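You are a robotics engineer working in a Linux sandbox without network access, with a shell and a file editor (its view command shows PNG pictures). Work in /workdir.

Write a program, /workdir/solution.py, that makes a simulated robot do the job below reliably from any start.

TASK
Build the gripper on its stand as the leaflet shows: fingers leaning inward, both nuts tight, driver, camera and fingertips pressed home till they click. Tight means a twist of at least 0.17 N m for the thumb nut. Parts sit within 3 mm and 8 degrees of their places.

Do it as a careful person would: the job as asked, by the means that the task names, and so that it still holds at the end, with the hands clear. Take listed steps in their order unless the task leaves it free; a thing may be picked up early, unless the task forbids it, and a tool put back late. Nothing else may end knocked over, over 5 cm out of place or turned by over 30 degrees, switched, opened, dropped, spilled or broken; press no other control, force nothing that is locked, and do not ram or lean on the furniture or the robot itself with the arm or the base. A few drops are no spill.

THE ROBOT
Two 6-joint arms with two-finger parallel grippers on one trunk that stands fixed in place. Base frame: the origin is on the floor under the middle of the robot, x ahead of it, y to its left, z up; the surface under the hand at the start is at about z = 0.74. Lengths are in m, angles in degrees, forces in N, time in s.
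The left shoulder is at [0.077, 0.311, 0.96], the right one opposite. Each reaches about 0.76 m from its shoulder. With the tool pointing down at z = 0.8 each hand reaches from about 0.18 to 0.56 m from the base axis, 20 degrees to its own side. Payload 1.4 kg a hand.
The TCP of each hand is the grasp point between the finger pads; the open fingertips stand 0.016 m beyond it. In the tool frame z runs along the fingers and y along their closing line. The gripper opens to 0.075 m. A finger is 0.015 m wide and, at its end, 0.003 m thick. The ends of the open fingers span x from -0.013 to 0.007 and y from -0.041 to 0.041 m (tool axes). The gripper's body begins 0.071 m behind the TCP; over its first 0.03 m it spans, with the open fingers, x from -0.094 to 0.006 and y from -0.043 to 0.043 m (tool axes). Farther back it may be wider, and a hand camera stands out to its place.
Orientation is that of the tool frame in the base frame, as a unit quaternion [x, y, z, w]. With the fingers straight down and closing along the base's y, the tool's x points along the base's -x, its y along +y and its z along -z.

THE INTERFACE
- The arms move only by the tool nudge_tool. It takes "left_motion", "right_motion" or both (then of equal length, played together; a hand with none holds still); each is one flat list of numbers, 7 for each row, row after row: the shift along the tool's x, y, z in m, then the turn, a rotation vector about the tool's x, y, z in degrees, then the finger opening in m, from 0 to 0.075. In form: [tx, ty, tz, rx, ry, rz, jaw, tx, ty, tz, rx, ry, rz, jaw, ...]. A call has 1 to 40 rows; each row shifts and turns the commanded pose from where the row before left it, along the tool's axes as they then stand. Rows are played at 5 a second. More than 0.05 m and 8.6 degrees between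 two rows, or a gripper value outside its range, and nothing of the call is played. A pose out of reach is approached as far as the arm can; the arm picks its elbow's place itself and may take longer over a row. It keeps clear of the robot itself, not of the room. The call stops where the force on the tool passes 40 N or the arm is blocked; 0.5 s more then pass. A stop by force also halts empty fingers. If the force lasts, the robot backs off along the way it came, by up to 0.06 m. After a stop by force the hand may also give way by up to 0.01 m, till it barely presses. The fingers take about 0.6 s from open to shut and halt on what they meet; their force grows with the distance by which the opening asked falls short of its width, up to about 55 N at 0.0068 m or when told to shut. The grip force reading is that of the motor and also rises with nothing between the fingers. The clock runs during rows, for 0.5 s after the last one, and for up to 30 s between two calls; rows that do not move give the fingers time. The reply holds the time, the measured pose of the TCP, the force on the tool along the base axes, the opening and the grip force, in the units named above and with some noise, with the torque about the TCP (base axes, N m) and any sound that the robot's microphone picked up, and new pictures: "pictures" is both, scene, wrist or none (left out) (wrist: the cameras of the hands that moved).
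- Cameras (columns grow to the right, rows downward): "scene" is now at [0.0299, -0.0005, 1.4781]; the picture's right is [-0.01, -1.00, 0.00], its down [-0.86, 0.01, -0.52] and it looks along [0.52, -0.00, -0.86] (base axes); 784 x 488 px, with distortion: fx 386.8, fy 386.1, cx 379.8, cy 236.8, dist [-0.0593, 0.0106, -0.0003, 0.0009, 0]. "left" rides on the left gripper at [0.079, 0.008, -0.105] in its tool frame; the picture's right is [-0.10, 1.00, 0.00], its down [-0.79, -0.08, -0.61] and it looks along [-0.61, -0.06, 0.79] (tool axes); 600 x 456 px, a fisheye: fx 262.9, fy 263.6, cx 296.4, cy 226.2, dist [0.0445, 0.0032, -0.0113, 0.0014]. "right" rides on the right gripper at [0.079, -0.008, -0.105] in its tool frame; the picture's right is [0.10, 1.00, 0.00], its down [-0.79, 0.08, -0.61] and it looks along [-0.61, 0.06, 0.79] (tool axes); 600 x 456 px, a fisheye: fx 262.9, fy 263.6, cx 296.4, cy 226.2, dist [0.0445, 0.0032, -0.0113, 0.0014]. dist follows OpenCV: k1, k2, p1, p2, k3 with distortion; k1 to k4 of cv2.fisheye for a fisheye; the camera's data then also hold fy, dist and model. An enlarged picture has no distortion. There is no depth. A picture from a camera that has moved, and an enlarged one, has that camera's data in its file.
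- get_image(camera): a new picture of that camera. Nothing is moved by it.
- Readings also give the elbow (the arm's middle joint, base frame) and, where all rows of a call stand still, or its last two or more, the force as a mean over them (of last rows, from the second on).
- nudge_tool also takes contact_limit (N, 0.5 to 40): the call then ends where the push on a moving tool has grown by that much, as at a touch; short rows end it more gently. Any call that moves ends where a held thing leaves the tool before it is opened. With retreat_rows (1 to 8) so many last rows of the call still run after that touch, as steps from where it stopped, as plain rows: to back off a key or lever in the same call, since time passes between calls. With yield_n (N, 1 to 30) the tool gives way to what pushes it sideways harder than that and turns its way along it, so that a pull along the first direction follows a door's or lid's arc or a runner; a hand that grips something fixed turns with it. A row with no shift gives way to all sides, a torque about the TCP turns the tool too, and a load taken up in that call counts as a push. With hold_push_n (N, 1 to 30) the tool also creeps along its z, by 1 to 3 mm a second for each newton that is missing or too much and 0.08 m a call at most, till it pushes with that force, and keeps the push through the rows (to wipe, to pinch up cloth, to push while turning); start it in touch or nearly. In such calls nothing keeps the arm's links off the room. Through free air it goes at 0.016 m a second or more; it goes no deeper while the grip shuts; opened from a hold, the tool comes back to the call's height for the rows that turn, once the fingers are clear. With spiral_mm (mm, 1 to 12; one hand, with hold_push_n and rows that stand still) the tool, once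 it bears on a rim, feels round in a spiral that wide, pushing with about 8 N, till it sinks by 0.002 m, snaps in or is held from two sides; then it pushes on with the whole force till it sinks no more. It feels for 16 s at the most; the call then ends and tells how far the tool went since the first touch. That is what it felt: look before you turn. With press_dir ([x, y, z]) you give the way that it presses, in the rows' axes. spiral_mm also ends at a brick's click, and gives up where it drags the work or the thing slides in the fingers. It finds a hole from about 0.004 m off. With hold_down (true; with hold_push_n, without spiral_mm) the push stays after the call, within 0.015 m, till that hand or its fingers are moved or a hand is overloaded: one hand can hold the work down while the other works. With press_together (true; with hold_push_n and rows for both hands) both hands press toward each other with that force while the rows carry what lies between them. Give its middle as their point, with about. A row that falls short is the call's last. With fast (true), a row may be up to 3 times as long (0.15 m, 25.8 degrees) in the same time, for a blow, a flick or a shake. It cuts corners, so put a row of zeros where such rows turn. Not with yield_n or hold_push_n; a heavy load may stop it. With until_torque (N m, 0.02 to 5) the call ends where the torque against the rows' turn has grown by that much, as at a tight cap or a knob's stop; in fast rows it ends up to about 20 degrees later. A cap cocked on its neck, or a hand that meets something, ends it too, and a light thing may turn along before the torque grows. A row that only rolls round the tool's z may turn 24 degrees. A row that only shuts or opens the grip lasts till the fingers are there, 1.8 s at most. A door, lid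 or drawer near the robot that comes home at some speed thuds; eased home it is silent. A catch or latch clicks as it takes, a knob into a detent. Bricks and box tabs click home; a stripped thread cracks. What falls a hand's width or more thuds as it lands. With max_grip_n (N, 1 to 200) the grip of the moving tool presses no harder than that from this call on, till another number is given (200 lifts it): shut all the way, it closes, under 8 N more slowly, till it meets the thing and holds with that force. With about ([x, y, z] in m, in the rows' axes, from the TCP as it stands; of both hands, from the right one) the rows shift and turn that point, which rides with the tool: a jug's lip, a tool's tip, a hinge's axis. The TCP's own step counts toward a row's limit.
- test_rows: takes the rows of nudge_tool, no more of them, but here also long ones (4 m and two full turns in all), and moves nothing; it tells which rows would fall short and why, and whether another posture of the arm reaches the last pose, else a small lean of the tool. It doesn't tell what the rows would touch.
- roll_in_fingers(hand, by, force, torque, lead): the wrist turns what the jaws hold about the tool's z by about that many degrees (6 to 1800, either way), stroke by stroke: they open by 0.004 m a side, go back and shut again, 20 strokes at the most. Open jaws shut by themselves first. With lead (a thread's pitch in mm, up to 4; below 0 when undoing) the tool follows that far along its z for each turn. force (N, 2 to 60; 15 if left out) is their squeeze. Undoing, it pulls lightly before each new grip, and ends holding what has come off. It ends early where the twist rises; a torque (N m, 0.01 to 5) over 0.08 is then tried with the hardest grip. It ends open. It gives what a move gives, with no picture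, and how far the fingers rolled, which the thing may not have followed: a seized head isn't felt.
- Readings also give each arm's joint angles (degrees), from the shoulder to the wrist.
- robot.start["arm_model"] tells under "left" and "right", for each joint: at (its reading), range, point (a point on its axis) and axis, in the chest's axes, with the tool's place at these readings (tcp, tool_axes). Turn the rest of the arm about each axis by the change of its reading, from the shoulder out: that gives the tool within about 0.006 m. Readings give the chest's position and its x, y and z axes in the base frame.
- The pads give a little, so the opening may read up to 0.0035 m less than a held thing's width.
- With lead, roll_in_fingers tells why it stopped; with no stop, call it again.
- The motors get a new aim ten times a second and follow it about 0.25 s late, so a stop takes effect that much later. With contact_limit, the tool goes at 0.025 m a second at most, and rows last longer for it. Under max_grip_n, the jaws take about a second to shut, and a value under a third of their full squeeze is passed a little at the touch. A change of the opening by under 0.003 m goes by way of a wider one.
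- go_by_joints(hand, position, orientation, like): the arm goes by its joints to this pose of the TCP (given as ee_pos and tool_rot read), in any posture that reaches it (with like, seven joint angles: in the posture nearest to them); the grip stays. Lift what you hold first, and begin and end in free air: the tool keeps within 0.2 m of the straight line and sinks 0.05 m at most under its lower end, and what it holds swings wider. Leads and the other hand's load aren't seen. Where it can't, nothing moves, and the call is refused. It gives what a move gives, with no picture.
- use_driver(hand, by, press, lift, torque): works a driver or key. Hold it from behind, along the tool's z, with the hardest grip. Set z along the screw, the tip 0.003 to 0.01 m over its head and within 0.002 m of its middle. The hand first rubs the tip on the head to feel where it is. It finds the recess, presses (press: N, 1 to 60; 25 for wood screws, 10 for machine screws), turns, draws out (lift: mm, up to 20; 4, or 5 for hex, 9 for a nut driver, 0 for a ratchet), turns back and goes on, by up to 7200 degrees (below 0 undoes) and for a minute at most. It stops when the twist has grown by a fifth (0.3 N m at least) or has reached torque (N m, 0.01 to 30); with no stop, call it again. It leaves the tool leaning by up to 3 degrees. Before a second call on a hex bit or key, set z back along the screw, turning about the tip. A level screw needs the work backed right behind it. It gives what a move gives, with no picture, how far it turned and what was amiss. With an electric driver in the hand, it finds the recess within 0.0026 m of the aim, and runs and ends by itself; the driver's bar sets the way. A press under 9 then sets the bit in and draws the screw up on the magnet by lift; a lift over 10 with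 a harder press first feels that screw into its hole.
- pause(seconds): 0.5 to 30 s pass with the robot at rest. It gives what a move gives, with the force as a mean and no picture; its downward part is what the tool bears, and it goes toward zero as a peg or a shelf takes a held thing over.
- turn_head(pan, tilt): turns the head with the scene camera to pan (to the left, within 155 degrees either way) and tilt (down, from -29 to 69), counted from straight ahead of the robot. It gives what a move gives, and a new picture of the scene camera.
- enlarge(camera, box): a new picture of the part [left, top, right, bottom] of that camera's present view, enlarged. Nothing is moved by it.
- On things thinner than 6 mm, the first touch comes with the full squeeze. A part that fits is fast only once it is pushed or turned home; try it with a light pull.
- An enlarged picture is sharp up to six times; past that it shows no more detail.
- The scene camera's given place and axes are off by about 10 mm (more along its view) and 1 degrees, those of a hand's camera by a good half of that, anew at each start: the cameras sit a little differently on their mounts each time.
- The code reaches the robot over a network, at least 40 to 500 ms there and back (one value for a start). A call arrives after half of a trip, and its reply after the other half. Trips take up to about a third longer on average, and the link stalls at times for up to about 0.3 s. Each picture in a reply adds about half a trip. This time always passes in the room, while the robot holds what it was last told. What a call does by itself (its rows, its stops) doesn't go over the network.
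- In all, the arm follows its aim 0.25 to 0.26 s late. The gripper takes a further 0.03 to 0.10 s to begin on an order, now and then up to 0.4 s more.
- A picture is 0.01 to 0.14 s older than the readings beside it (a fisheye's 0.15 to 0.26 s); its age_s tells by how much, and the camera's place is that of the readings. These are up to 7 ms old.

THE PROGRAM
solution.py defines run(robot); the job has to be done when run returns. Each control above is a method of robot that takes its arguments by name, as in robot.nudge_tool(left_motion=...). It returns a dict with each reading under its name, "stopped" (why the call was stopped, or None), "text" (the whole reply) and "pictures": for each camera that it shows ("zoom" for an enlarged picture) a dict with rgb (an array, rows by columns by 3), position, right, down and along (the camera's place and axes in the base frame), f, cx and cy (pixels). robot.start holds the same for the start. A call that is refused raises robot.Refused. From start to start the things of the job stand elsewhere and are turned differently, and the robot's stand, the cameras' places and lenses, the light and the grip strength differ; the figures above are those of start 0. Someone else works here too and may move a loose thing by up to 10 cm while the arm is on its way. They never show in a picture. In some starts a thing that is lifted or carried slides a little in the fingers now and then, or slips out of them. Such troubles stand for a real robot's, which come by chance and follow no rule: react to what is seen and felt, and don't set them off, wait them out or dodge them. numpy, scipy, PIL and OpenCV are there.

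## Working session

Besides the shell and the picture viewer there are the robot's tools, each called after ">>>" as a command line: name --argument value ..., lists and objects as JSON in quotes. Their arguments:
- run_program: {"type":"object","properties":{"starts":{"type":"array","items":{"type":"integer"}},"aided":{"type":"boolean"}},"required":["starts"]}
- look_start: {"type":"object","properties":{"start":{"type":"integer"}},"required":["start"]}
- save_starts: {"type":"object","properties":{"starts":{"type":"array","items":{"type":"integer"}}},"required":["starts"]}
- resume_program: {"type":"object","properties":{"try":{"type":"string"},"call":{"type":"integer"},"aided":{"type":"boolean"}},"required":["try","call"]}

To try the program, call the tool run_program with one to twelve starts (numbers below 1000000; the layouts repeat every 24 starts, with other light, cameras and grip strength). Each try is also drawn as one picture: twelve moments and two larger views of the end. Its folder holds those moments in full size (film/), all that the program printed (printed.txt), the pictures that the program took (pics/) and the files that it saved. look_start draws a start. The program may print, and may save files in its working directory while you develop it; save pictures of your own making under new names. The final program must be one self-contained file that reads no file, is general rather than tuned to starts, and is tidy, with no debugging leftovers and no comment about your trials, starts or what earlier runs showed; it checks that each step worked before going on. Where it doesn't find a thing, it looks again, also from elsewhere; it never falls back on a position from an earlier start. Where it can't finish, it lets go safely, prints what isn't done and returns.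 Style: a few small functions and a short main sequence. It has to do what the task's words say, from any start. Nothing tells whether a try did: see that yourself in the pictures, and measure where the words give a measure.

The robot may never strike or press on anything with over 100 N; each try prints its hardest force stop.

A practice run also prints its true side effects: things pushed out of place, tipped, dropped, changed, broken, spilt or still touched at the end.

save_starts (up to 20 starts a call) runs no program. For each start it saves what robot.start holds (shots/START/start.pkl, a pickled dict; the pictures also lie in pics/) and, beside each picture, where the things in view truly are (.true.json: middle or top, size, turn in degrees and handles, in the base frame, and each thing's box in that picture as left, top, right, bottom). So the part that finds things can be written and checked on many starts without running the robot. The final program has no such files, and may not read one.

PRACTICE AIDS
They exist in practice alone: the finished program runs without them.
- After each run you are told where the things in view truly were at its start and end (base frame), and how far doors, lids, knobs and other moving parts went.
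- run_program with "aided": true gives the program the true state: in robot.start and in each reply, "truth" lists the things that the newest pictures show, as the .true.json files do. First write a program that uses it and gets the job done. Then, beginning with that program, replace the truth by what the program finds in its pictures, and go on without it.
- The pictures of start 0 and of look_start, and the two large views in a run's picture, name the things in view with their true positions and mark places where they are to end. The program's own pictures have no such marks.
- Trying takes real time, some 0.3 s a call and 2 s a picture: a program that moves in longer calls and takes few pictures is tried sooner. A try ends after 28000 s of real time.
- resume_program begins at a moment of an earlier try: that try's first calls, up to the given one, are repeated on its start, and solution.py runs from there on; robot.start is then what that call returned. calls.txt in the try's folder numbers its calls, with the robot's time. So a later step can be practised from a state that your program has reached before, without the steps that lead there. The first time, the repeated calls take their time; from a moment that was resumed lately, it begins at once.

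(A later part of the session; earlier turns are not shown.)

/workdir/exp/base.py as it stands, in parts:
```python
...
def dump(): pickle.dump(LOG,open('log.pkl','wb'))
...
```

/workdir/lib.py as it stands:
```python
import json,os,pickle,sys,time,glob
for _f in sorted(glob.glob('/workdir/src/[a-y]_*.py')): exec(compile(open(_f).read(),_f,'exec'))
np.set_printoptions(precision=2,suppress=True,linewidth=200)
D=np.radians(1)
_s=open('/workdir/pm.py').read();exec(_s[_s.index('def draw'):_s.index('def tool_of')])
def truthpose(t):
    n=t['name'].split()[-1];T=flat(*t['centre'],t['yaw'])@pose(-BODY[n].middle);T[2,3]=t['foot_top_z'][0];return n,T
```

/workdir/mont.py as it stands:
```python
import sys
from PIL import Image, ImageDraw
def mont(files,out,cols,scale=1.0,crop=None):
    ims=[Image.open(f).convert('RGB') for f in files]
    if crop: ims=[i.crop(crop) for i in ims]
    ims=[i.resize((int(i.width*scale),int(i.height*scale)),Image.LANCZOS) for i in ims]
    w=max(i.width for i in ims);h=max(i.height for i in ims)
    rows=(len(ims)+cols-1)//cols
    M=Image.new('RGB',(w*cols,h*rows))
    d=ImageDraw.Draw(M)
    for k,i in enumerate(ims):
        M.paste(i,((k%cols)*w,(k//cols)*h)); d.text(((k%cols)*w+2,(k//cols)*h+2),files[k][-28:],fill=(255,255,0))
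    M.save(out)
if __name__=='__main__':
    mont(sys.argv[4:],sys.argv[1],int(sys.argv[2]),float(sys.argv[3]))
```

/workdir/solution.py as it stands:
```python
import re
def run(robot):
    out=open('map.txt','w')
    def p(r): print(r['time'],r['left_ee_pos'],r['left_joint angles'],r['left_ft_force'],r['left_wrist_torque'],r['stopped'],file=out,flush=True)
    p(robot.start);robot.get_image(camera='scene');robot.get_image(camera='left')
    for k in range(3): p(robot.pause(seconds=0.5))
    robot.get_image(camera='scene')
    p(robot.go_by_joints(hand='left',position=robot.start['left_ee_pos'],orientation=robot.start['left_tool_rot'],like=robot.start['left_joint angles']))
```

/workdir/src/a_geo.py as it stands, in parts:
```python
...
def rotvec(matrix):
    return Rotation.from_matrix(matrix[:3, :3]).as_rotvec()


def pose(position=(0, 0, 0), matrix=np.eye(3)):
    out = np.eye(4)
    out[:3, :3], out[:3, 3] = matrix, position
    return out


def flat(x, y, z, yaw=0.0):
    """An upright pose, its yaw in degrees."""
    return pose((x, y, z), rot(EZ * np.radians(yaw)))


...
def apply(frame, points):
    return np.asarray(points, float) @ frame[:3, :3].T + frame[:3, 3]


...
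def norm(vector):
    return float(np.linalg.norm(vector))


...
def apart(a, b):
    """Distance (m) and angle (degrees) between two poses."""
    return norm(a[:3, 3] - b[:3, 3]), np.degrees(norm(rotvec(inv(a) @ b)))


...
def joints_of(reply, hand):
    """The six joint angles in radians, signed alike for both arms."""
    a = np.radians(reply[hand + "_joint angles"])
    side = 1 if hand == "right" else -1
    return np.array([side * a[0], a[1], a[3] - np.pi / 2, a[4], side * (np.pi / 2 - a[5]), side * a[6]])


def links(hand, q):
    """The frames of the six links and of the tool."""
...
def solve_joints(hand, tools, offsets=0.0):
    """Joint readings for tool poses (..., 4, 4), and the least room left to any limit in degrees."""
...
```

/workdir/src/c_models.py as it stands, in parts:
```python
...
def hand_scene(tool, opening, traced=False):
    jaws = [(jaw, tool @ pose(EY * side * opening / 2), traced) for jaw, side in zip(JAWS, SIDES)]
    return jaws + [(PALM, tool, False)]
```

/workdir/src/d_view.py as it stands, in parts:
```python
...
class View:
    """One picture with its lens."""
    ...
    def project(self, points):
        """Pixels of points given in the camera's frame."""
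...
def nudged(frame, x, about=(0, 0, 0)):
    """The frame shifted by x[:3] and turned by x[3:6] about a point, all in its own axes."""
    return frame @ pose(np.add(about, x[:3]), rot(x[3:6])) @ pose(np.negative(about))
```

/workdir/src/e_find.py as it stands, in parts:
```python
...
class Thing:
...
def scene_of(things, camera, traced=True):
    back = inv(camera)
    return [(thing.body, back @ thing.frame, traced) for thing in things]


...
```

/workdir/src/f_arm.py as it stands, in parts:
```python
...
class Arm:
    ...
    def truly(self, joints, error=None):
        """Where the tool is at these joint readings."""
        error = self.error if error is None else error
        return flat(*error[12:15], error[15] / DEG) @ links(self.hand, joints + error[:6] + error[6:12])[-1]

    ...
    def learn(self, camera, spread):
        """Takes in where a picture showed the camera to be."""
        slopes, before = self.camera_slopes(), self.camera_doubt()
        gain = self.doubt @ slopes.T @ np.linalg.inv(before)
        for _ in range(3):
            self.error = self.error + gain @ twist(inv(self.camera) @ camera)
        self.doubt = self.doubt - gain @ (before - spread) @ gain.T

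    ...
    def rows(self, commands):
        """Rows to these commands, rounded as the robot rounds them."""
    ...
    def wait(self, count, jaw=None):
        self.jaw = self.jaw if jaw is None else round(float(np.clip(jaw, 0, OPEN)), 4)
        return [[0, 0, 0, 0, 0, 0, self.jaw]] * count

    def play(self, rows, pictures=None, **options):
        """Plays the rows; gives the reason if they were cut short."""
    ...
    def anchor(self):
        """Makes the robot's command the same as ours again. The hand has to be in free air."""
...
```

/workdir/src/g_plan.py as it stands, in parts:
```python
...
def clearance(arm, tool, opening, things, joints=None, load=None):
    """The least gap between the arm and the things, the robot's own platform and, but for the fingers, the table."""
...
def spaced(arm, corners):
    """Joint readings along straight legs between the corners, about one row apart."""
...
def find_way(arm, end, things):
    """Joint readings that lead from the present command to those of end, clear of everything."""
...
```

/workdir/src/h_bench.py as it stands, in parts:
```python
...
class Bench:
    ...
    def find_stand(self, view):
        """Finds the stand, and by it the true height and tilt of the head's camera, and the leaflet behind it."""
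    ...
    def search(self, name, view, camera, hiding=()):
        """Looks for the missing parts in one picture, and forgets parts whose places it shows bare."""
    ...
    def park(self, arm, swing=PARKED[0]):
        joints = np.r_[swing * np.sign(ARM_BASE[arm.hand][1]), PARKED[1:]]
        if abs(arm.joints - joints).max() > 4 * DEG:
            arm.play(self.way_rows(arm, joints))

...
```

>>> resume_program --try "011_start3" --call 65 --aided true

```text
start 3: the program ran to its end; ended at 139 s after 7 calls; force stops 2, the hardest at 56 N; side effects: none; picture: runs/013_start3/film.png
truly, at the start (base frame, m): gear motor middle [0.606, 0.063, 0.772], turned -32.0 degrees; guide channel middle [0.358, 0.288, 0.748], turned 128.0 degrees; pinion middle [0.588, -0.254, 0.751], turned 10.0 degrees; slotted cover middle [0.314, -0.319, 0.744], turned 70.0 degrees; toothed slider middle [0.483, 0.087, 0.757], turned -76.0 degrees; gripper finger middle [0.412, -0.392, 0.774], turned -149.0 degrees; toothed slider middle [0.49, 0.368, 0.757], turned -171.0 degrees; gripper finger middle [0.404, -0.247, 0.774], turned -37.0 degrees; motor driver middle [0.343, 0.151, 0.756], turned -64.0 degrees; thumb nut middle [0.369, 0.063, 0.747], turned -174.0 degrees; rubber fingertip middle [0.382, -0.063, 0.753], turned 163.0 degrees; thumb nut middle [0.504, -0.343, 0.747], turned 64.0 degrees; rubber fingertip middle [0.347, -0.468, 0.753], turned 94.0 degrees; palm camera middle [0.501, 0.207, 0.754], turned 147.0 degrees
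truly, at the end (base frame, m): gear motor middle [0.482, -0.087, 0.801], turned -98.0 degrees; guide channel middle [0.358, 0.288, 0.748], turned 128.0 degrees; pinion middle [0.588, -0.254, 0.751], turned 10.0 degrees; slotted cover middle [0.314, -0.319, 0.744], turned 70.0 degrees; toothed slider middle [0.483, 0.087, 0.757], turned -76.0 degrees; gripper finger middle [0.412, -0.392, 0.774], turned -149.0 degrees; toothed slider middle [0.49, 0.368, 0.757], turned -171.0 degrees; gripper finger middle [0.404, -0.247, 0.774], turned -37.0 degrees; motor driver middle [0.485, -0.063, 0.783], turned -90.0 degrees; thumb nut middle [0.369, 0.063, 0.747], turned -174.0 degrees; rubber fingertip middle [0.382, -0.063, 0.753], turned 163.0 degrees; thumb nut middle [0.504, -0.343, 0.747], turned 64.0 degrees; rubber fingertip middle [0.347, -0.468, 0.753], turned 94.0 degrees; palm camera middle [0.501, 0.207, 0.754], turned 147.0 degrees
```

```bash
cd /workdir && R=$(ls -d runs/013*); cut -c1-250 $R/map.txt; ls $R/pics | tail -5; rm -f tmp/m.png; python mont.py tmp/m.png 2 0.8 $(ls $R/pics/*.png | tail -4)
```

```text
128.0 [0.3583, 0.2784, 0.7966] [-11.9, 10.9, 0.0, 151.3, -9.4, 47.7, -64.5] [-1.4, 5.2, 11.8] [-0.83, 0.14, -0.07] stopped in row 15 (left hand): the force on the tool passed its limit at 56 N (the readings are from after the stop) (hand on the robot
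133.7 [0.2374, 0.246, 0.7655] [-15.5, 14.1, 0.0, 159.7, 4.9, 40.9, -65.0] [-10.1, 6.4, -18.3] [-3.21, -1.82, 0.93] None
135.2 [0.2374, 0.246, 0.7654] [-15.5, 14.1, 0.0, 159.7, 4.9, 40.9, -65.0] [-10.3, 6.1, -17.8] [-3.18, -1.82, 0.92] None
136.7 [0.2374, 0.246, 0.7654] [-15.5, 14.1, 0.0, 159.7, 4.9, 40.9, -65.0] [-10.2, 6.5, -18.9] [-3.19, -1.85, 0.93] None
138.8 [0.2391, 0.2451, 0.7664] [-15.5, 14.0, 0.0, 159.7, 4.7, 40.5, -65.1] [-2.0, -0.5, 1.8] [-0.06, 0.0, 0.0] stopped (left hand): the force on the tool passed its limit at 49 N (the readings are from after the stop) (hand on the robot's body); the 
086_scene.png
087_left.json
087_left.png
091_scene.json
091_scene.png
```

View /workdir/tmp/m.png

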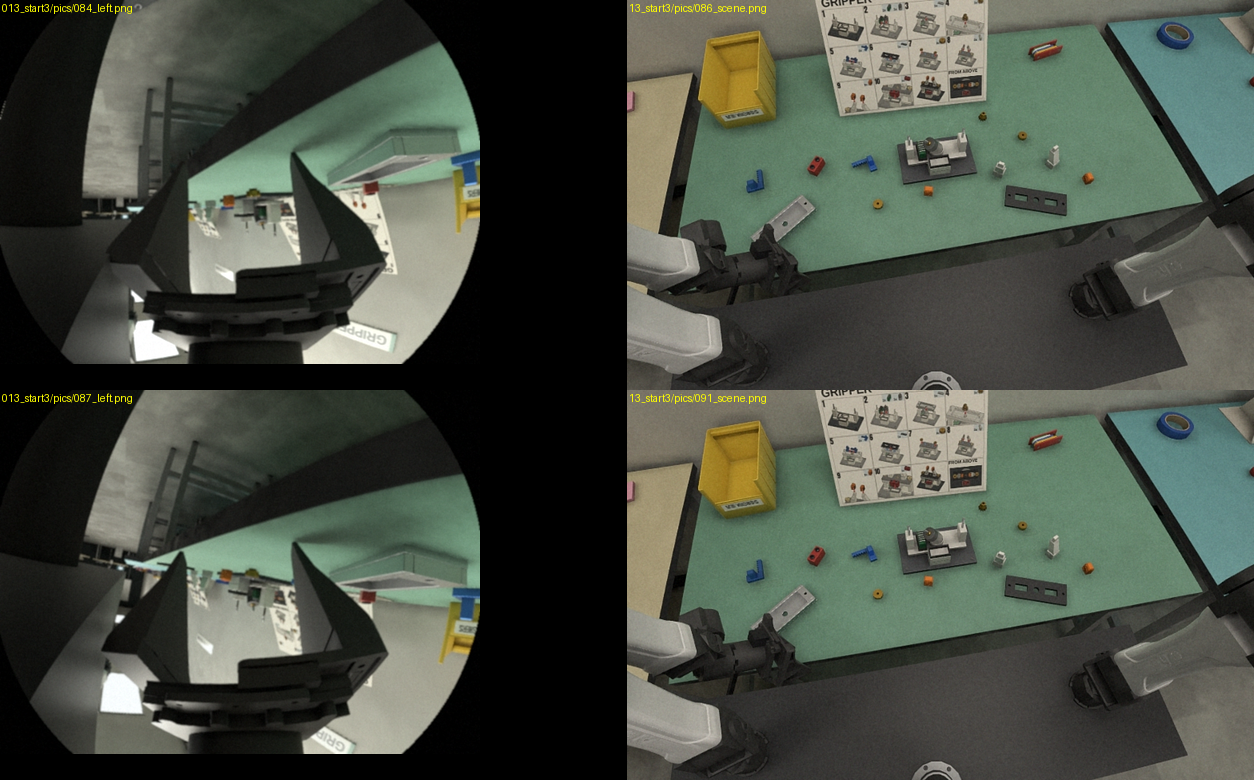

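```bash
cd /workdir && cat > t16.py <<'E'
exec(open('lib.py').read())
LAY=pickle.load(open('tmp/layouts24.pkl','rb'))
class R: pass
s=3;r=R();r.start=pickle.load(open(f'shots/{s}/start.pkl','rb'));b=Bench(r);b.things=[Thing(*x) for x in LAY[s]];a=b.arms[0]
fx=pickle.load(open('runs/011_start3/fix.pkl','rb'))[:18]
for f in fx:
    if f['hand']=='left' and f['quality']>.47:
        k=np.r_[[1]*6,[np.exp(-.004-norm(f['q']-a.joints))]*6,[1]*4];a.error*=k;a.doubt=a.doubt*np.outer(k,k)+np.diag((1-k**2)*ARM_DOUBT**2)
        a.joints,a.reading,a.mount,a.command=f['q'],f['reading'],f['mount'],f['cmd'];a.learn(f['cam'],f['spread'])
print(a.error[:12]/D,a.error[12:]*1000)
a.width=.038;a.jaw=.0717
for q in find_way(a,np.radians([11.9,9,60,-6,-42.3,64.5]),b.things): print(q/D,links('left',q)[-1][:3,3]*1000,clearance(a,a.truly(q),.0717,b.things,q))
E
python t16.py; grep -E "^\[(5[0-9]|6[0-5]) " runs/011_start3/out.txt | grep fix
```

```text
[-2.49 -0.54 -1.08 -4.12  1.4  -3.14  0.64 -0.95 -1.23 -2.14 -0.17  0.38] [-19.69  -2.37  -3.78   2.38]
[-37.18  73.44 -72.45  64.2  -19.33  35.42] [508.89 -79.4  858.64] 0.029999999999999995
[-37.11  63.06 -51.87  54.03 -19.37  35.48] [499.93 -71.76 858.63] 0.029999999999999995
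[-32.65  58.11 -41.71  48.61 -21.46  38.12] [517.02 -35.09 856.81] 0.029999999999999995
[-28.2   53.17 -31.55  43.18 -23.54  40.76] [527.81   3.72 854.21] 0.022371487270623016
[-23.74  48.23 -21.39  37.76 -25.63  43.4 ] [532.05  43.58 850.89] 0.029999999999999995
[-19.29  43.29 -11.22  32.34 -27.71  46.03] [529.7   83.42 846.91] 0.029999999999999995
[-14.83  38.35  -1.06  26.92 -29.79  48.67] [520.88 122.14 842.33] 0.029999999999999995
[-10.38  33.41   9.1   21.49 -31.88  51.31] [505.92 158.72 837.23] 0.029999999999999995
[ -5.92  28.47  19.26  16.07 -33.96  53.95] [485.28 192.16 831.68] 0.029999999999999995
[ -1.47  23.53  29.42  10.65 -36.05  56.59] [459.6  221.59 825.78] 0.029999999999999995
[  2.99  18.59  39.58   5.23 -38.13  59.22] [429.67 246.26 819.6 ] 0.029999999999999995
[  7.44  13.65  49.74  -0.2  -40.22  61.86] [396.37 265.55 813.22] 0.029999999999999995
[ 11.9    8.71  59.91  -5.62 -42.3   64.5 ] [360.67 279.   806.75] 0.029999999999999995
[ 11.9   9.   60.   -6.  -42.3  64.5] [360.6  278.98 805.58] 0.029999999999999995
[51 97s] fix 12 left fisheye 0.46 [ 2.6 -2.44 0.36] [ 0.37 1.57 -0.8 ]
[54 107s] fix 13 left fisheye 0.70 [ 4.16 -9.68 -4.05] [ 0.59 -0.04 -0.6 ]
[55 107s] fix 14 left zoom 0.27 [0.07 0.03 0.09] [ 0.03 -0.02 -0.02]
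[57 111s] fix 15 left zoom 0.30 [ 0.09 -0.27 0.36] [-0.01 0.19 0.03]
[60 116s] fix 16 left zoom 0.26 [-0.38 -0.26 0.72] [ 0.01 0.17 -0. ]
[62 120s] fix 17 left fisheye 0.65 [11.95 23.19 0.91] [-4.78 1.7 3.71]
[63 120s] fix 18 left zoom 0.18 [-0.3 -0.1 -0.2] [-0.04 0.02 0.03]
```

```bash
cd /workdir && python - <<'E'
import re
for l in open('runs/011_start3/raw.txt'):
    n=int(l.split()[0])
    if 47<=n<=68 and 'left_ee' in l:
        print(n,l.split()[1],l[l.index('{'):l.index('}')][:22],*[re.search(k+r': ([^|]*)\|',l)[1] for k in('time','left_ee_pos','left_joint angles','left_ft_force','left_wrist_torque')])
E
grep -E "^\[(5[4-9]|6[0-5]) " runs/011_start3/out.txt | grep put | cut -c1-150; rm -f tmp/m.png; python mont.py tmp/m.png 3 0.8 runs/011_start3/f{12,13,14}.jpg
```

```text
47 go_by_joints {'hand': 'right', 'pos 78.1  [0.112, 0.5509, 1.0051]  [-78.0, 0.3, 0.0, 97.9, 75.3, 90.4, -0.4]  [0.6, 0.1, -0.1]  [-0.06, 0.01, -0.01] 
48 nudge_tool {'right_motion': 24 84.2  [0.1121, 0.5509, 1.0051]  [-77.9, 0.3, 0.0, 97.9, 75.3, 90.4, -0.4]  [0.3, -0.2, -0.1]  [0.0, 0.02, 0.01] 
49 nudge_tool {'left_motion': 29, 'p 91.1  [0.587, 0.0597, 0.8157]  [26.1, 69.7, 0.0, 34.0, 52.5, 100.8, 20.0]  [-5.4, 3.0, 1.7]  [0.0, 0.08, -0.08] 
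50 nudge_tool {'left_motion': 5 93.5  [0.6076, 0.0737, 0.8077]  [24.1, 74.5, 0.0, 26.5, 53.4, 100.7, 18.6]  [8.5, -5.1, -1.7]  [0.04, 0.02, 0.04] 
51 nudge_tool {'left_motion': 11, 'p 96.7  [0.6138, 0.0726, 0.7721]  [24.0, 78.6, 0.0, 26.6, 48.8, 100.5, 17.1]  [-0.4, 0.5, 2.3]  [0.04, 0.08, 0.07] 
52 nudge_tool {'left_motion': 1, 'ma 100.1  [0.6141, 0.0727, 0.7712]  [24.0, 77.7, 0.0, 28.7, 47.3, 100.4, 17.0]  [-9.1, 3.4, 1.5]  [0.01, 0.0, 0.04] 
53 nudge_tool {'left_motion': 3 101.7  [0.6125, 0.0739, 0.7919]  [23.9, 79.9, 0.0, 19.2, 55.4, 100.3, 16.9]  [5.1, -2.7, -3.7]  [0.0, -0.04, 0.09] 
54 nudge_tool {'left_motion': 19, 'p 106.8  [0.4913, -0.0761, 0.8285]  [37.5, 66.7, 0.0, 37.6, 53.6, 69.1, -34.0]  [-9.6, 6.8, -1.4]  [0.05, 0.08, 0.06] 
56 nudge_tool {'left_motion': 5 110.6  [0.4966, -0.0801, 0.8259]  [37.6, 68.5, 0.0, 34.6, 53.9, 69.7, -34.3]  [-10.9, 8.1, 0.0]  [-0.01, 0.09, 0.02] 
58 nudge_tool {'left_motion': 4 113.3  [0.5001, -0.0823, 0.8217]  [37.6, 68.0, 0.0, 36.8, 51.0, 69.8, -34.5]  [-3.3, 1.6, 0.0]  [0.01, 0.16, 0.02] 
59 nudge_tool {'left_motion': 12, 'c 115.5  [0.4998, -0.0812, 0.8195]  [37.6, 67.7, 0.0, 37.8, 50.4, 69.7, -34.7]  [-0.9, 1.0, -0.4]  [-0.06, -0.03, 0.0] 
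61 nudge_tool {'left_motion': 1 117.7  [0.4997, -0.0811, 0.8194]  [37.6, 67.7, 0.0, 37.8, 50.4, 69.7, -34.7]  [-1.3, 1.4, -0.6]  [-0.05, -0.02, -0.02] 
62 nudge_tool {'left_motion': 8, 'pi 120.5  [0.4987, -0.0808, 0.8573]  [37.6, 70.1, 0.0, 24.4, 61.8, 69.7, -34.6]  [7.3, -5.3, -0.4]  [0.03, 0.02, 0.0] 
64 go_by_joints {'hand': 'left', 'posi 123.7  [0.5065, -0.0801, 0.8579]  [37.1, 73.2, 0.0, 18.2, 64.0, 69.9, -34.8]  [-1.0, -1.8, 0.9]  [-0.05, 0.1, -0.01] 
65 nudge_tool {'left_motion': 17, 'p 128.0  [0.3582, 0.2781, 0.7965]  [-11.9, 10.9, 0.0, 151.3, -9.4, 47.7, -64.5]  [-1.6, 4.9, 11.3]  [-0.77, 0.12, -0.1] 
66 go_by_joints {'hand': 'left', 'posi 131.4  [0.2364, 0.2449, 0.766]  [-15.3, 13.8, 0.0, 160.0, 5.0, 40.8, -65.5]  [-4.8, 3.1, -4.4]  [-1.58, -0.73, 0.43] 
67 nudge_tool {'left_motion': 20 132.6  [0.2361, 0.245, 0.7663]  [-15.5, 13.8, 0.0, 159.9, 5.2, 40.7, -65.6]  [-6.8, 0.1, -10.8]  [-1.74, -1.04, 0.59] 
[55 107s] put 0 [-10.31 -0.54 21.23] [-0.91 1.79 0.15] lag [ 0.48 1.59 -2.95 0.61 0.38 0.86] F [-9.6 6.8 -1.4] w 30.80
[56 111s] put 1 [-2.82 -0.68 19.37] [-0.21 0.75 0.02] lag [ 0.44 1.18 -2.26 -0.42 0.6 0.97] F [-10.9 8.1 0. ] w 30.80
[57 111s] put 1 [-2.82 -0.68 19.37] [-0.21 0.75 0.02] lag [ 0.44 1.18 -2.26 -0.42 0.6 0.97] F [-10.9 8.1 0. ] w 30.80
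[58 113s] put 2 [ 2.06 -0.75 16.15] [-0.13 -0.48 -0.06] lag [ 0.43 1.29 -2.58 0.24 0.72 0.98] F [-3.3 1.6 0. ] w 30.80
[59 116s] put 3 [ 1.07 -0.18 14.06] [-0.09 -0.41 -0.24] lag [ 0.38 1.63 -3.15 0.8 0.92 0.74] F [-0.9 1. -0.4] w 30.80
[60 116s] put 3 [ 1.07 -0.18 14.06] [-0.09 -0.41 -0.24] lag [ 0.38 1.63 -3.15 0.8 0.92 0.74] F [-0.9 1. -0.4] w 30.80
[61 118s] put 5 [ 0.94 -0.18 13.98] [-0.09 -0.42 -0.24] lag [ 0.37 1.71 -3.32 0.89 0.92 0.74] F [-1.3 1.4 -0.6] w 30.80
```

View /workdir/tmp/m.png

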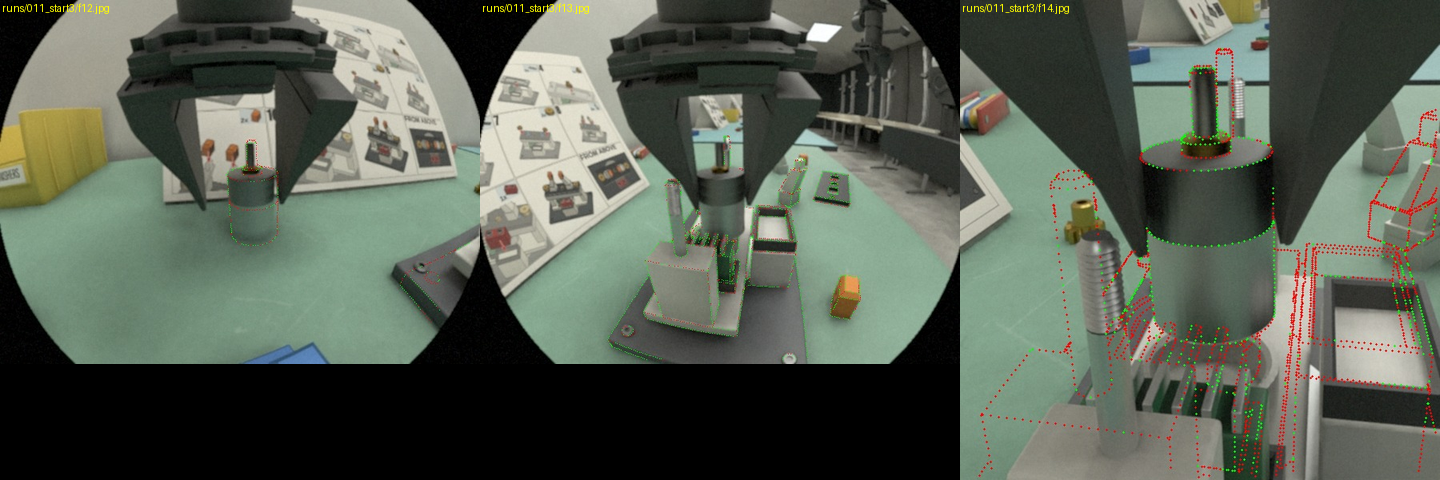

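```bash
cd /workdir && cat src/[a-y]_*.py > solution.py && cat >> solution.py <<'E'
def run(robot):
    out=open('map.txt','w');a=Arm(robot,'left')
    def p(r): print(r['time'],r['left_ee_pos'],r['left_joint angles'],r['left_ft_force'],r['left_wrist_torque'],r['stopped'],a.lag/DEG,file=out,flush=True)
    a.command=pose([0.5088909058606214, -0.07939898760184308, 0.8586358890317347],Rotation.from_quat([0.5990490767827231, 0.754603055388688, -0.16721348632966004, 0.20917476519242068]).as_matrix());a.jaw=.0717
    way=spaced(a,[solve_joints('left',a.command)[0],np.radians([-37.11,63.06,-51.87,54.03,-19.37,35.48]),np.radians([11.9,9,60,-6,-42.3,64.5])])[1:]
    for ch in (way[:4],way[4:8],way[8:11],way[11:]+[np.radians([11.9,10.9,61.3,-9.4,-42.3,64.5])]):
        st=a.play(a.rows([links('left',q)[-1] for q in ch]),'both');p(a.reply)
        if st: break
    p(robot.pause(seconds=0.5))
E
```

```text
(no output)
```

>>> resume_program --try "011_start3" --call 64 --aided true

```text
start 3: the program ran to its end; ended at 128 s after 2 calls; force stops 0; side effects: none; picture: runs/014_start3/film.png
truly, at the start (base frame, m): gear motor middle [0.606, 0.063, 0.772], turned -32.0 degrees; guide channel middle [0.358, 0.288, 0.748], turned 128.0 degrees; pinion middle [0.588, -0.254, 0.751], turned 10.0 degrees; slotted cover middle [0.314, -0.319, 0.744], turned 70.0 degrees; toothed slider middle [0.483, 0.087, 0.757], turned -76.0 degrees; gripper finger middle [0.412, -0.392, 0.774], turned -149.0 degrees; toothed slider middle [0.49, 0.368, 0.757], turned -171.0 degrees; gripper finger middle [0.404, -0.247, 0.774], turned -37.0 degrees; motor driver middle [0.343, 0.151, 0.756], turned -64.0 degrees; thumb nut middle [0.369, 0.063, 0.747], turned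 -174.0 degrees; rubber fingertip middle [0.382, -0.063, 0.753], turned 163.0 degrees; thumb nut middle [0.504, -0.343, 0.747], turned 64.0 degrees; rubber fingertip middle [0.347, -0.468, 0.753], turned 94.0 degrees; palm camera middle [0.501, 0.207, 0.754], turned 147.0 degrees
truly, at the end (base frame, m): gear motor middle [0.482, -0.087, 0.801], turned -98.0 degrees; guide channel middle [0.358, 0.288, 0.748], turned 128.0 degrees; pinion middle [0.588, -0.254, 0.751], turned 10.0 degrees; slotted cover middle [0.314, -0.319, 0.744], turned 70.0 degrees; toothed slider middle [0.483, 0.085, 0.757], turned -75.0 degrees; gripper finger middle [0.412, -0.392, 0.774], turned -149.0 degrees; toothed slider middle [0.49, 0.368, 0.757], turned -171.0 degrees; gripper finger middle [0.404, -0.247, 0.774], turned -37.0 degrees; motor driver middle [0.485, -0.063, 0.783], turned -90.0 degrees; thumb nut middle [0.369, 0.063, 0.747], turned -174.0 degrees; rubber fingertip middle [0.382, -0.063, 0.753], turned 163.0 degrees; thumb nut middle [0.504, -0.343, 0.747], turned 64.0 degrees; rubber fingertip middle [0.347, -0.468, 0.753], turned 94.0 degrees; palm camera middle [0.501, 0.207, 0.754], turned 147.0 degrees; leaflet middle [0.75, -0.072, 0.873], turned -92.0 degrees
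```

```bash
cd /workdir && R=$(ls -d runs/014*); cut -c1-350 $R/map.txt
```

```text
126.0 [0.5307, 0.0439, 0.8532] [23.9, 47.5, 0.0, 69.4, 37.3, 65.1, -42.5] [-8.2, 3.3, 0.7] [-0.04, -0.04, -0.01] stopped in row 4 (left hand): the arm was blocked; the commanded pose is now the measured one [0. 0. 0. 0. 0. 0.]
128.0 [0.5274, 0.046, 0.8487] [23.9, 47.9, 0.0, 69.4, 38.1, 65.1, -42.5] [-7.7, 3.0, -0.2] [-0.05, -0.03, -0.05] None [0. 0. 0. 0. 0. 0.]
```

```bash
cd /workdir && R=$(ls -d runs/014*); ls $R/film $R/pics | tail -22 | tr '\n' ' '; rm -f tmp/m.png; python mont.py tmp/m.png 2 0.8 $(ls $R/pics/*.png | tail -2) $(ls $R/film/*.png | tail -2)
```

```text
runs/014_start3/film: 00_0s.png 01_11s.png 02_21s.png 03_27s.png 04_44s.png 05_57s.png 06_71s.png 07_84s.png 08_97s.png 09_107s.png 10_120s.png 11_128s.png  runs/014_start3/pics: 084_left.json 084_left.png 084_scene.json 084_scene.png 
```

View /workdir/tmp/m.png

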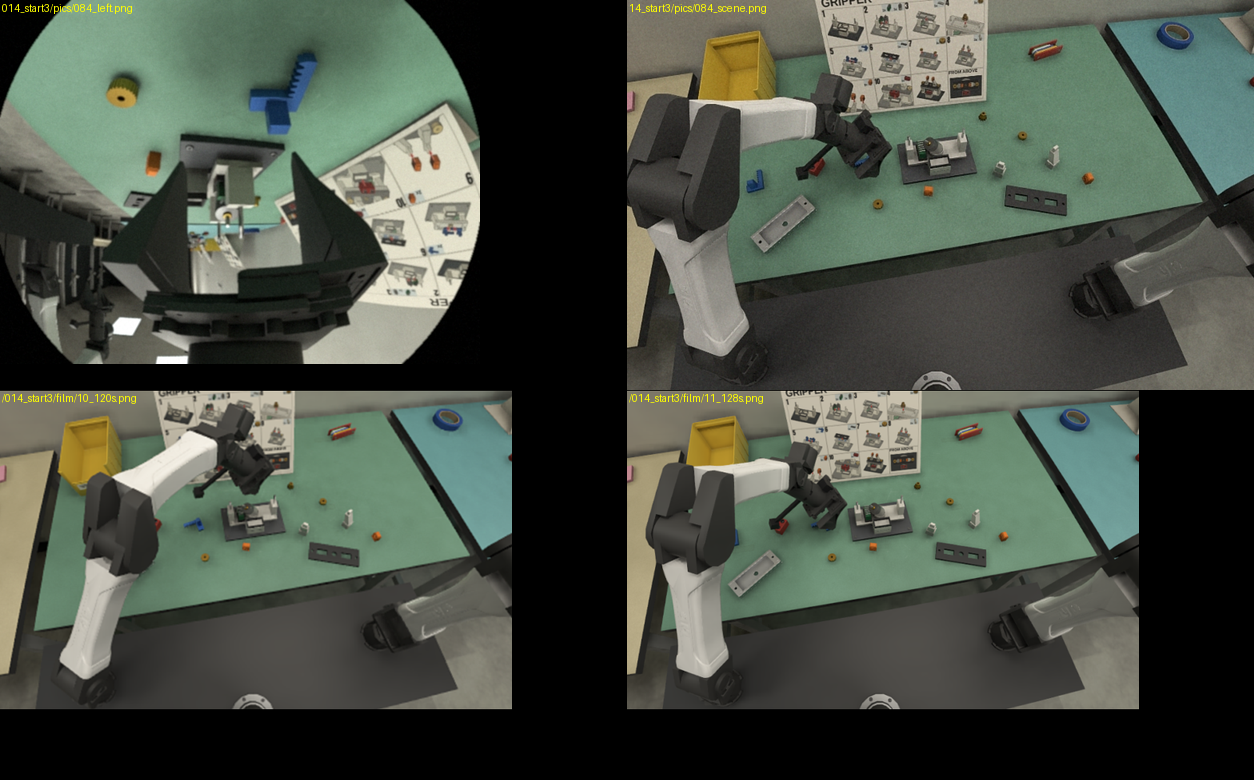

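```bash
cd /workdir && cat >> lib.py <<'E'
def loadpic(f):
    j=json.load(open(f[:-4]+'.json'));j['rgb']=cv2.imread(f)[...,::-1];return j
def widefix(view,things,camera,own,n=40,sd=(.02,3)):
    best=None
    for st in np.random.default_rng(1).normal(size=(n,6))*np.linspace(0,1.5,n)[:,None]:
        d=np.r_[[sd[0]]*3,[sd[1]*D]*3];k=view.focal[0]/263
        f=Fit([view],lambda x:[scene_of(things,nudged(camera,x))+own],d*2,12*k,40*min(k,3),st*d)
        if best is None or f.quality>best.quality: best=f
        if best.quality>.62: break
    return best.quality,nudged(camera,best.x)
E
cat runs/014_start3/pics/084_left.json | head -c 700; echo; cat > t17.py <<'E'
exec(open('lib.py').read())
LAY=pickle.load(open('tmp/layouts24.pkl','rb'));T=[Thing(*x) for x in LAY[3] if x[0] not in('motor','driver','leaflet')]
for f in sorted(glob.glob('runs/011_start3/pics/*left.png'))[:12]+['runs/014_start3/pics/084_left.png']:
    v=View(loadpic(f));q,c=widefix(v,T,v.told,hand_scene(inv(MOUNT['left']),.06),25)
    print(f[-30:],round(q,2),v.told[:3,3]*1000,(c-v.told)[:3,3]*1000,rotvec(c@inv(v.told))/D,flush=True)
E
python t17.py
```

```text
{"position": [0.4979, 0.1663, 0.8932], "right": [0.9699, 0.2336, 0.0691], "down": [0.0055, -0.3047, 0.9525], "along": [0.2435, -0.9234, -0.2968], "f": 262.9, "cx": 296.4, "cy": 226.2, "fy": 263.6, "dist": [0.0445, 0.0032, -0.0113, 0.0014], "model": "fisheye", "age_s": 0.23}
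s/011_start3/pics/000_left.png 0.71 [ 201.4  434.9 1109.8] [-6.45  4.26 -8.99] [ 2.7  -4.41  1.39]
s/011_start3/pics/061_left.png 0.78 [469.3  74.4 875.6] [-13.12 -10.5   -3.03] [-2.31 -4.54  1.5 ]
s/011_start3/pics/064_left.png 0.89 [494.5  88.3 828. ] [-22.6   -7.97  -0.54] [-1.18 -5.15  1.9 ]
s/011_start3/pics/068_left.png 0.39 [472.9  45.1 879.3] [-11.52 -10.04   1.16] [ 0.75  1.91 -0.43]
s/011_start3/pics/078_left.png 0.34 [479.5  40.7 906.6] [ 1.83 -2.99 17.76] [-8.3  -3.1   1.36]
s/011_start3/pics/082_left.png 0.37 [295.7 394.9 808.5] [27.79 33.4   8.71] [-1.89 -5.1   2.55]
s/011_start3/pics/088_left.png 0.63 [186.6 350.5 771.3] [-1.33  2.61  2.68] [ 1.39 -2.57  0.81]
s/011_start3/pics/091_left.png 0.44 [271.1 403.5 769.1] [-18.7   22.76   4.68] [ 1.41 -3.44  1.96]
s/011_start3/pics/099_left.png 0.39 [275.2 407.5 798.5] [-4.99  2.25  1.02] [ 0.41 -2.15  1.51]
s/011_start3/pics/142_left.png 0.42 [479.9 227.6 840.4] [ 6.02  9.25 10.57] [-3.62 -6.04  2.32]
s/011_start3/pics/144_left.png 0.39 [484.6 234.1 802.2] [15.43  4.93  8.32] [-2.58 -4.35  6.03]
s/011_start3/pics/148_left.png 0.6 [364.3 -38.2 906.1] [ -9.42 -14.86   0.38] [-4.35 -4.27  1.05]
s/014_start3/pics/084_left.png 0.24 [497.9 166.3 893.2] [-11.04  36.5  -17.98] [ 2.71  4.22 -5.13]
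```

```bash
cd /workdir && cat > t18.py <<'E'
exec(open('lib.py').read())
from scipy.optimize import least_squares
LAY=pickle.load(open('tmp/layouts24.pkl','rb'));T=[Thing(*x) for x in LAY[3] if x[0] not in('motor','driver','leaflet')]
v=View(loadpic('runs/014_start3/pics/084_left.png'))
P=np.array([(369,63,749),(382,-63,753),(415,-5,742),(535,-5,742)])*MM;U=np.array([(123,91),(153,162),(180,135),(285,145)])/.8
r=least_squares(lambda x:(v.project(apply(inv(nudged(v.told,x)),P))-U).ravel(),np.zeros(6));c=nudged(v.told,r.x)
q,c=widefix(v,T,c,hand_scene(inv(MOUNT['left']),.07),10,(.004,1))
print(q,(c-v.told)[:3,3]*1000,rotvec(c@inv(v.told))/D)
M=pickle.load(open('runs/011_start3/fix.pkl','rb'))[12]['mount']
print(solve_joints('left',c@inv(M))[0]/D,solve_joints('left',v.told@inv(MOUNT['left']))[0]/D)
for s in (3,2,7,9):
  for i,f in enumerate(pickle.load(open(f'runs/011_start{s}/fix.pkl','rb'))):
    if not f['zoom'] and f['hand']=='left' and f['quality']>.55 and (s==3 or s==7): print(s,i+1,round(f['quality'],2),(f['q']/D).round(),(solve_joints('left',f['cam']@inv(f['mount']))[0]-f['q'])/D,((f['cam']@inv(f['mount']))-f['reading'])[:3,3]*1000,rotvec(f['cam']@inv(f['mount'])@inv(f['reading']))/D)
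E
python t18.py
```

```text
0.6107913669064748 [-79.82  22.33 -36.36] [0.54 1.65 1.78]
[-24.91  34.09  12.03  18.73 -23.69  39.56] [-23.87  47.2  -19.98  37.1  -24.85  42.48]
3 1 0.76 [26.  5.  4. 81.  0. 25.] [-1.85 -4.55  3.91 -4.33  1.37 -2.6 ] [ 2.42 -5.95  1.66] [ 3.23 -4.11  0.82]
3 11 0.69 [-26.  70. -56.  52.  11. -20.] [ -3.68  -7.63  14.71 -10.93   2.76  -4.15] [-13.51 -28.83   5.98] [-1.66 -4.5   1.21]
3 13 0.7 [-38.  67. -52.  54. -21.  34.] [ -3.28  -5.81  12.56 -10.87   2.01  -4.15] [-19.8  -22.61  -2.77] [-1.43 -2.19  1.08]
3 17 0.65 [-38.  70. -66.  62. -20.  35.] [ -3.27 -11.58  18.23 -17.07   2.16  -4.07] [ -5.11 -34.78  32.92] [-5.81 -7.04  1.16]
3 19 0.65 [  9.  13.  74.  -4. -49.  66.] [-4.19 -2.75  4.38 -9.34  2.21 -6.39] [-0.55 -7.98  0.59] [ 1.76 -2.87  0.46]
3 38 0.77 [  -2.   50.  -14.   68.   36. -100.] [-3.06 -4.21  7.22 -7.58  0.86 -4.13] [  6.19 -19.18   0.27] [ 1.09 -7.17  0.06]
3 39 0.75 [  -1.   54.  -13.   63.   37. -102.] [-3.07 -3.82  6.9  -7.67  1.01 -4.09] [  6.68 -19.13  -0.13] [ 1.34 -7.09 -0.19]
3 40 0.59 [-44.  54. -36.  47.  25. -35.] [-3.68 -1.96  3.23 -5.35  2.04 -4.22] [-12.79 -33.25   8.46] [-4.18 -4.29  0.56]
3 44 0.56 [-44.  56. -38.  48.  26. -35.] [-3.46 -1.97  3.73 -5.76  2.08 -4.08] [-11.88 -31.74   6.97] [-4.1  -4.25  0.72]
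7 1 0.78 [28.  5.  5. 80.  0. 28.] [ 0.52 -0.99  1.3  -1.11 -0.84  0.46] [-0.74 -0.52 -1.83] [-0.39 -1.17 -0.04]
7 3 0.86 [-26.  19.  34.  36.  10. -75.] [-0.44 -0.18  0.47 -1.02  0.35 -0.01] [ 0.81 -1.47 -1.04] [ 0.05 -0.77 -0.37]
7 4 0.86 [-26.  25.  36.  27.  10. -76.] [-0.46 -0.09  0.45 -1.13  0.53  0.02] [ 1.24 -1.28 -0.82] [ 0.12 -0.92 -0.5 ]
7 5 0.81 [-41.  56. -34.  62.  -8.  47.] [-0.03  0.38  0.01 -0.61  0.59 -0.1 ] [ 2.26  0.19 -3.19] [ 0.32 -0.53  0.14]
7 9 0.81 [-41.  57. -36.  62.  -9.  48.] [-0.07  0.55  0.1  -0.78  0.68 -0.1 ] [ 1.99  0.11 -4.99] [ 0.44 -0.42  0.01]
7 11 0.88 [ 22.  12.  48.  31.  17. -93.] [-0.25 -0.44  0.82 -1.06 -0.66  0.07] [ 0.69 -3.09 -0.7 ] [-0.43 -0.95 -0.29]
7 12 0.9 [ 22.  19.  49.  24.  19. -94.] [-0.35 -0.35  0.89 -1.2  -0.65 -0.04] [ 1.46 -3.38 -0.83] [-0.36 -0.98 -0.33]
7 13 0.82 [-42.  56. -46.  69. -12.  46.] [-0.28  0.57 -0.04 -0.46  0.62 -0.07] [ 0.74 -1.42 -4.79] [ 0.45 -0.35 -0.17]
7 17 0.82 [-42.  55. -39.  62. -14.  46.] [-0.32  0.35  0.13 -0.65  0.77 -0.1 ] [ 0.79 -1.61 -3.68] [ 0.49 -0.58 -0.05]
7 19 0.74 [-15.  65. -43.  52.   6. -23.] [-0.12 -0.52  0.99 -0.76  0.18  0.09] [-0.19 -0.72  0.22] [ 0.11 -0.34 -0.18]
7 20 0.73 [-15.  68. -43.  49.   8. -24.] [ 0.02 -0.51  0.96 -0.75  0.12  0.14] [ 0.1   0.7  -0.05] [ 0.12 -0.32 -0.07]
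7 21 0.82 [-42.  56. -44.  67. -13.  46.] [-0.41  0.54  0.19 -0.66  0.88 -0.15] [ 0.06 -1.61 -4.65] [ 0.56 -0.53 -0.07]
7 25 0.77 [-42.  56. -46.  66. -14.  46.] [-0.19  0.06  0.73 -1.17  0.74 -0.13] [ 1.28 -0.9  -3.71] [ 0.39 -0.65  0.04]
7 27 0.78 [ 13.  25.  24.  37. -25.  81.] [-0.16 -0.4   0.58 -0.73 -0.16 -0.18] [ 0.53 -1.51  0.59] [-0.03 -0.5  -0.12]
7 28 0.76 [ 13.  30.  28.  29. -25.  81.] [-0.15 -0.26  0.53 -0.8  -0.27 -0.22] [ 0.98 -1.08  0.17] [-0.16 -0.66  0.12]
7 29 0.81 [-48.  57. -45.  61.  19. -45.] [-0.24  0.14  0.83 -1.2   0.67  0.35] [ 0.89 -0.67 -4.61] [ 0.39 -0.62 -0.27]
7 33 0.74 [-48.  57. -47.  61.  18. -46.] [-0.21  0.29  0.85 -1.33  0.83  0.18] [ 1.27 -1.35 -5.42] [ 0.39 -0.77 -0.17]
```

```bash
cd /workdir && ls runs/011_start3/pics | grep png | sed -n 38,56p | tr '\n' ' '; cat > t19.py <<'E'
exec(open('lib.py').read())
LAY=pickle.load(open('tmp/layouts24.pkl','rb'));T=[Thing(*x) for x in LAY[3] if x[0] not in('motor','driver','leaflet')]
T.append(Thing('driver',T[0].frame@flat(-.037,0,.0256)))
fx=pickle.load(open('runs/011_start3/fix.pkl','rb'));M=fx[12]['mount']
fs=[f for f in sorted(glob.glob('runs/011_start3/pics/*.png')) if 68<=int(f.split('/')[-1][:3])<=79]
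E=fx[12]['cam']@inv(View(loadpic(fs[0])).told)
for f,k in zip(fs,range(12,18)):
    v=View(loadpic(f))
    if k==16: E=fx[16]['cam']@inv(v.told)
    q,c=widefix(v,T,E@v.told,[],25,(.004,.8));E=c@inv(v.told)
    print(f[-14:],round(q,2),v.told[:3,3]*1000,(c-v.told)[:3,3]*1000,rotvec(E)/D,apart(v.told,fx[k]['reading']@MOUNT['left']),flush=True)
E
python t19.py
```

```text
061_left.png 064_left.png 068_left.png 070_zoom.png 072_zoom.png 076_zoom.png 078_left.png 080_zoom.png 082_left.png 086_scene.png 088_left.png 091_left.png 098_scene.png 099_left.png 102_scene.png 103_zoom.png 104_right.png 107_right.png 110_right.png s/068_left.png 0.57 [472.9  45.1 879.3] [-22.44  -7.32  -4.72] [-1.45 -2.14  1.64] (0.0016213500153649887, np.float64(0.16948577609641155))
s/070_zoom.png 0.5 [473.2  44.9 879.7] [-18.7  -10.17   0.79] [-2.23 -2.81  1.81] (0.0012938008916916553, np.float64(0.19140946507473008))
s/072_zoom.png 0.49 [477.6  41.3 876.4] [-19.57  -8.56   0.89] [-2.18 -2.82  1.93] (0.001607731183897424, np.float64(0.16144113316163214))
s/076_zoom.png 0.49 [480.3  40.9 868.2] [-18.45 -10.6    2.  ] [-2.07 -2.84  1.75] (0.0018364863113132447, np.float64(0.13834759838169342))
s/078_left.png 0.61 [479.5  40.7 906.6] [-11.41 -16.2   20.56] [-5.62 -7.23  1.71] (0.0016780481762021487, np.float64(0.1339727490148626))
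```

```bash
cd /workdir && cat src/[a-y]_*.py > solution.py && cat >> solution.py <<'E'
def run(robot):
    robot=Spy(robot);b=Bench(robot);a=b.arms[0];L=[]
    b.find_stand(b.lenses['scene']);b.park(b.arms[1]);a.anchor()
    d=b.stand.frame[:3,3]-ARM_BASE['left'];q1=np.arctan2(d[1],d[0])
    def q(bend):
        q2=np.degrees(np.arccos(.17/(.516*np.cos(bend*DEG/2))))-bend*.49;q3=bend-76.2
        return np.r_[q1,np.radians([q2,q3,75-q2-q3,0,0])]
    def go(bend,n):
        a.play(a.rows([links('left',x)[-1] for x in spaced(a,[solve_joints('left',a.command)[0],q(bend)])[1:]])+a.wait(2),'wrist');L.append((bend,a.command,a.reply))
        for k in range(n-1): a.play(a.wait(2),'wrist');L.append((bend,a.command,a.reply))
    for bend,n in ((60,3),(45,2),(35,2),(25,2),(15,2),(6,3),(15,1),(25,1),(45,2),(20,1),(80,4),(20,3),(35,1),(80,3)): go(bend,n)
    pickle.dump((b.stand.frame,L),open('log.pkl','wb'))
E
cat > t20.py <<'E'
exec(open('lib.py').read())
LAY=pickle.load(open('tmp/layouts24.pkl','rb'))
for s in eval(sys.argv[1]):
    T=[Thing(*x) for x in LAY[s] if x[0] not in('leaflet',)];S,L=pickle.load(open(f'runs/015_start{s}/log.pkl','rb'));E=np.eye(4);print(s)
    for bend,cmd,r in L:
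        v=View(r['pictures']['left']);q,c=widefix(v,T,E@v.told,hand_scene(inv(MOUNT['left']),.075),40,(.012,2.5))
        if q>.5:E=c@inv(v.told)
        tool=lambda c:c@inv(MOUNT['left'])
        print(bend,r['time'],round(q,2),round(joints_of(r,'left')[2]/D+76.2,1),((tool(c)-tool(v.told))[:3,3]*1000).round(1),(rotvec(c@inv(v.told))/D).round(1),((solve_joints('left',tool(c))[0]-joints_of(r,'left'))/D).round(1),(r['stopped'] or '')[:50],flush=True)
E
```

```text
(no output)
```

>>> run_program --starts '[3,6]' --aided true

```text
start 3: the program ran to its end; ended at 64 s after 34 calls; force stops 0; side effects: none; picture: runs/015_start3/film.png
truly, at the start (base frame, m): gear motor middle [0.606, 0.063, 0.772], turned -32.0 degrees; guide channel middle [0.358, 0.288, 0.748], turned 128.0 degrees; pinion middle [0.588, -0.254, 0.751], turned 10.0 degrees; slotted cover middle [0.314, -0.319, 0.744], turned 70.0 degrees; toothed slider middle [0.483, 0.087, 0.757], turned -76.0 degrees; gripper finger middle [0.412, -0.392, 0.774], turned -149.0 degrees; toothed slider middle [0.49, 0.368, 0.757], turned -171.0 degrees; gripper finger middle [0.404, -0.247, 0.774], turned -37.0 degrees; motor driver middle [0.343, 0.151, 0.756], turned -64.0 degrees; thumb nut middle [0.369, 0.063, 0.747], turned -174.0 degrees; rubber fingertip middle [0.382, -0.063, 0.753], turned 163.0 degrees; thumb nut middle [0.504, -0.343, 0.747], turned 64.0 degrees; rubber fingertip middle [0.347, -0.468, 0.753], turned 94.0 degrees; palm camera middle [0.501, 0.207, 0.754], turned 147.0 degrees
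truly, at the end (base frame, m): gear motor middle [0.606, 0.063, 0.772], turned -32.0 degrees; guide channel middle [0.358, 0.288, 0.748], turned 128.0 degrees; pinion middle [0.588, -0.254, 0.751], turned 10.0 degrees; slotted cover middle [0.314, -0.319, 0.744], turned 70.0 degrees; toothed slider middle [0.483, 0.087, 0.757], turned -76.0 degrees; gripper finger middle [0.412, -0.392, 0.774], turned -149.0 degrees; gripper finger middle [0.404, -0.247, 0.774], turned -37.0 degrees; motor driver middle [0.343, 0.151, 0.756], turned -64.0 degrees; thumb nut middle [0.369, 0.063, 0.747], turned -174.0 degrees; rubber fingertip middle [0.382, -0.063, 0.753], turned 163.0 degrees; thumb nut middle [0.504, -0.343, 0.747], turned 64.0 degrees; rubber fingertip middle [0.347, -0.468, 0.753], turned 94.0 degrees; palm camera middle [0.501, 0.207, 0.754], turned 147.0 degrees; leaflet middle [0.75, -0.072, 0.873], turned -92.0 degrees

start 6: the program ran to its end; ended at 47 s after 34 calls; force stops 2, the hardest at 40 N; side effects: none; picture: runs/015_start6/film.png
truly, at the start (base frame, m): gear motor middle [0.294, 0.178, 0.772], turned -70.0 degrees; guide channel middle [0.378, 0.324, 0.748], turned -69.0 degrees; pinion middle [0.651, -0.131, 0.751], turned 48.0 degrees; slotted cover middle [0.446, -0.461, 0.744], turned 91.0 degrees; toothed slider middle [0.504, 0.197, 0.757], turned -173.0 degrees; gripper finger middle [0.55, -0.176, 0.774], turned -14.0 degrees; toothed slider middle [0.631, 0.161, 0.757], turned -136.0 degrees; gripper finger middle [0.531, -0.276, 0.774], turned 92.0 degrees; motor driver middle [0.545, 0.327, 0.756], turned -155.0 degrees; thumb nut middle [0.401, 0.078, 0.747], turned 65.0 degrees; rubber fingertip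 middle [0.571, -0.098, 0.753], turned -125.0 degrees; thumb nut middle [0.451, -0.204, 0.747], turned 20.0 degrees; rubber fingertip middle [0.583, -0.329, 0.753], turned 61.0 degrees; palm camera middle [0.628, -0.061, 0.754], turned -99.0 degrees
truly, at the end (base frame, m): gear motor middle [0.294, 0.178, 0.772], turned -70.0 degrees; guide channel middle [0.378, 0.324, 0.748], turned -69.0 degrees; pinion middle [0.651, -0.131, 0.751], turned 48.0 degrees; slotted cover middle [0.446, -0.461, 0.744], turned 91.0 degrees; toothed slider middle [0.504, 0.197, 0.757], turned -173.0 degrees; gripper finger middle [0.55, -0.176, 0.774], turned -14.0 degrees; toothed slider middle [0.631, 0.161, 0.757], turned -136.0 degrees; gripper finger middle [0.531, -0.276, 0.774], turned 92.0 degrees; motor driver middle [0.545, 0.327, 0.756], turned -155.0 degrees; thumb nut middle [0.401, 0.078, 0.747], turned 65.0 degrees; rubber fingertip middle [0.571, -0.098, 0.753], turned -125.0 degrees; thumb nut middle [0.451, -0.204, 0.747], turned 20.0 degrees; rubber fingertip middle [0.583, -0.329, 0.753], turned 61.0 degrees; palm camera middle [0.628, -0.061, 0.754], turned -99.0 degrees; leaflet middle [0.794, -0.023, 0.873], turned -90.0 degrees
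```

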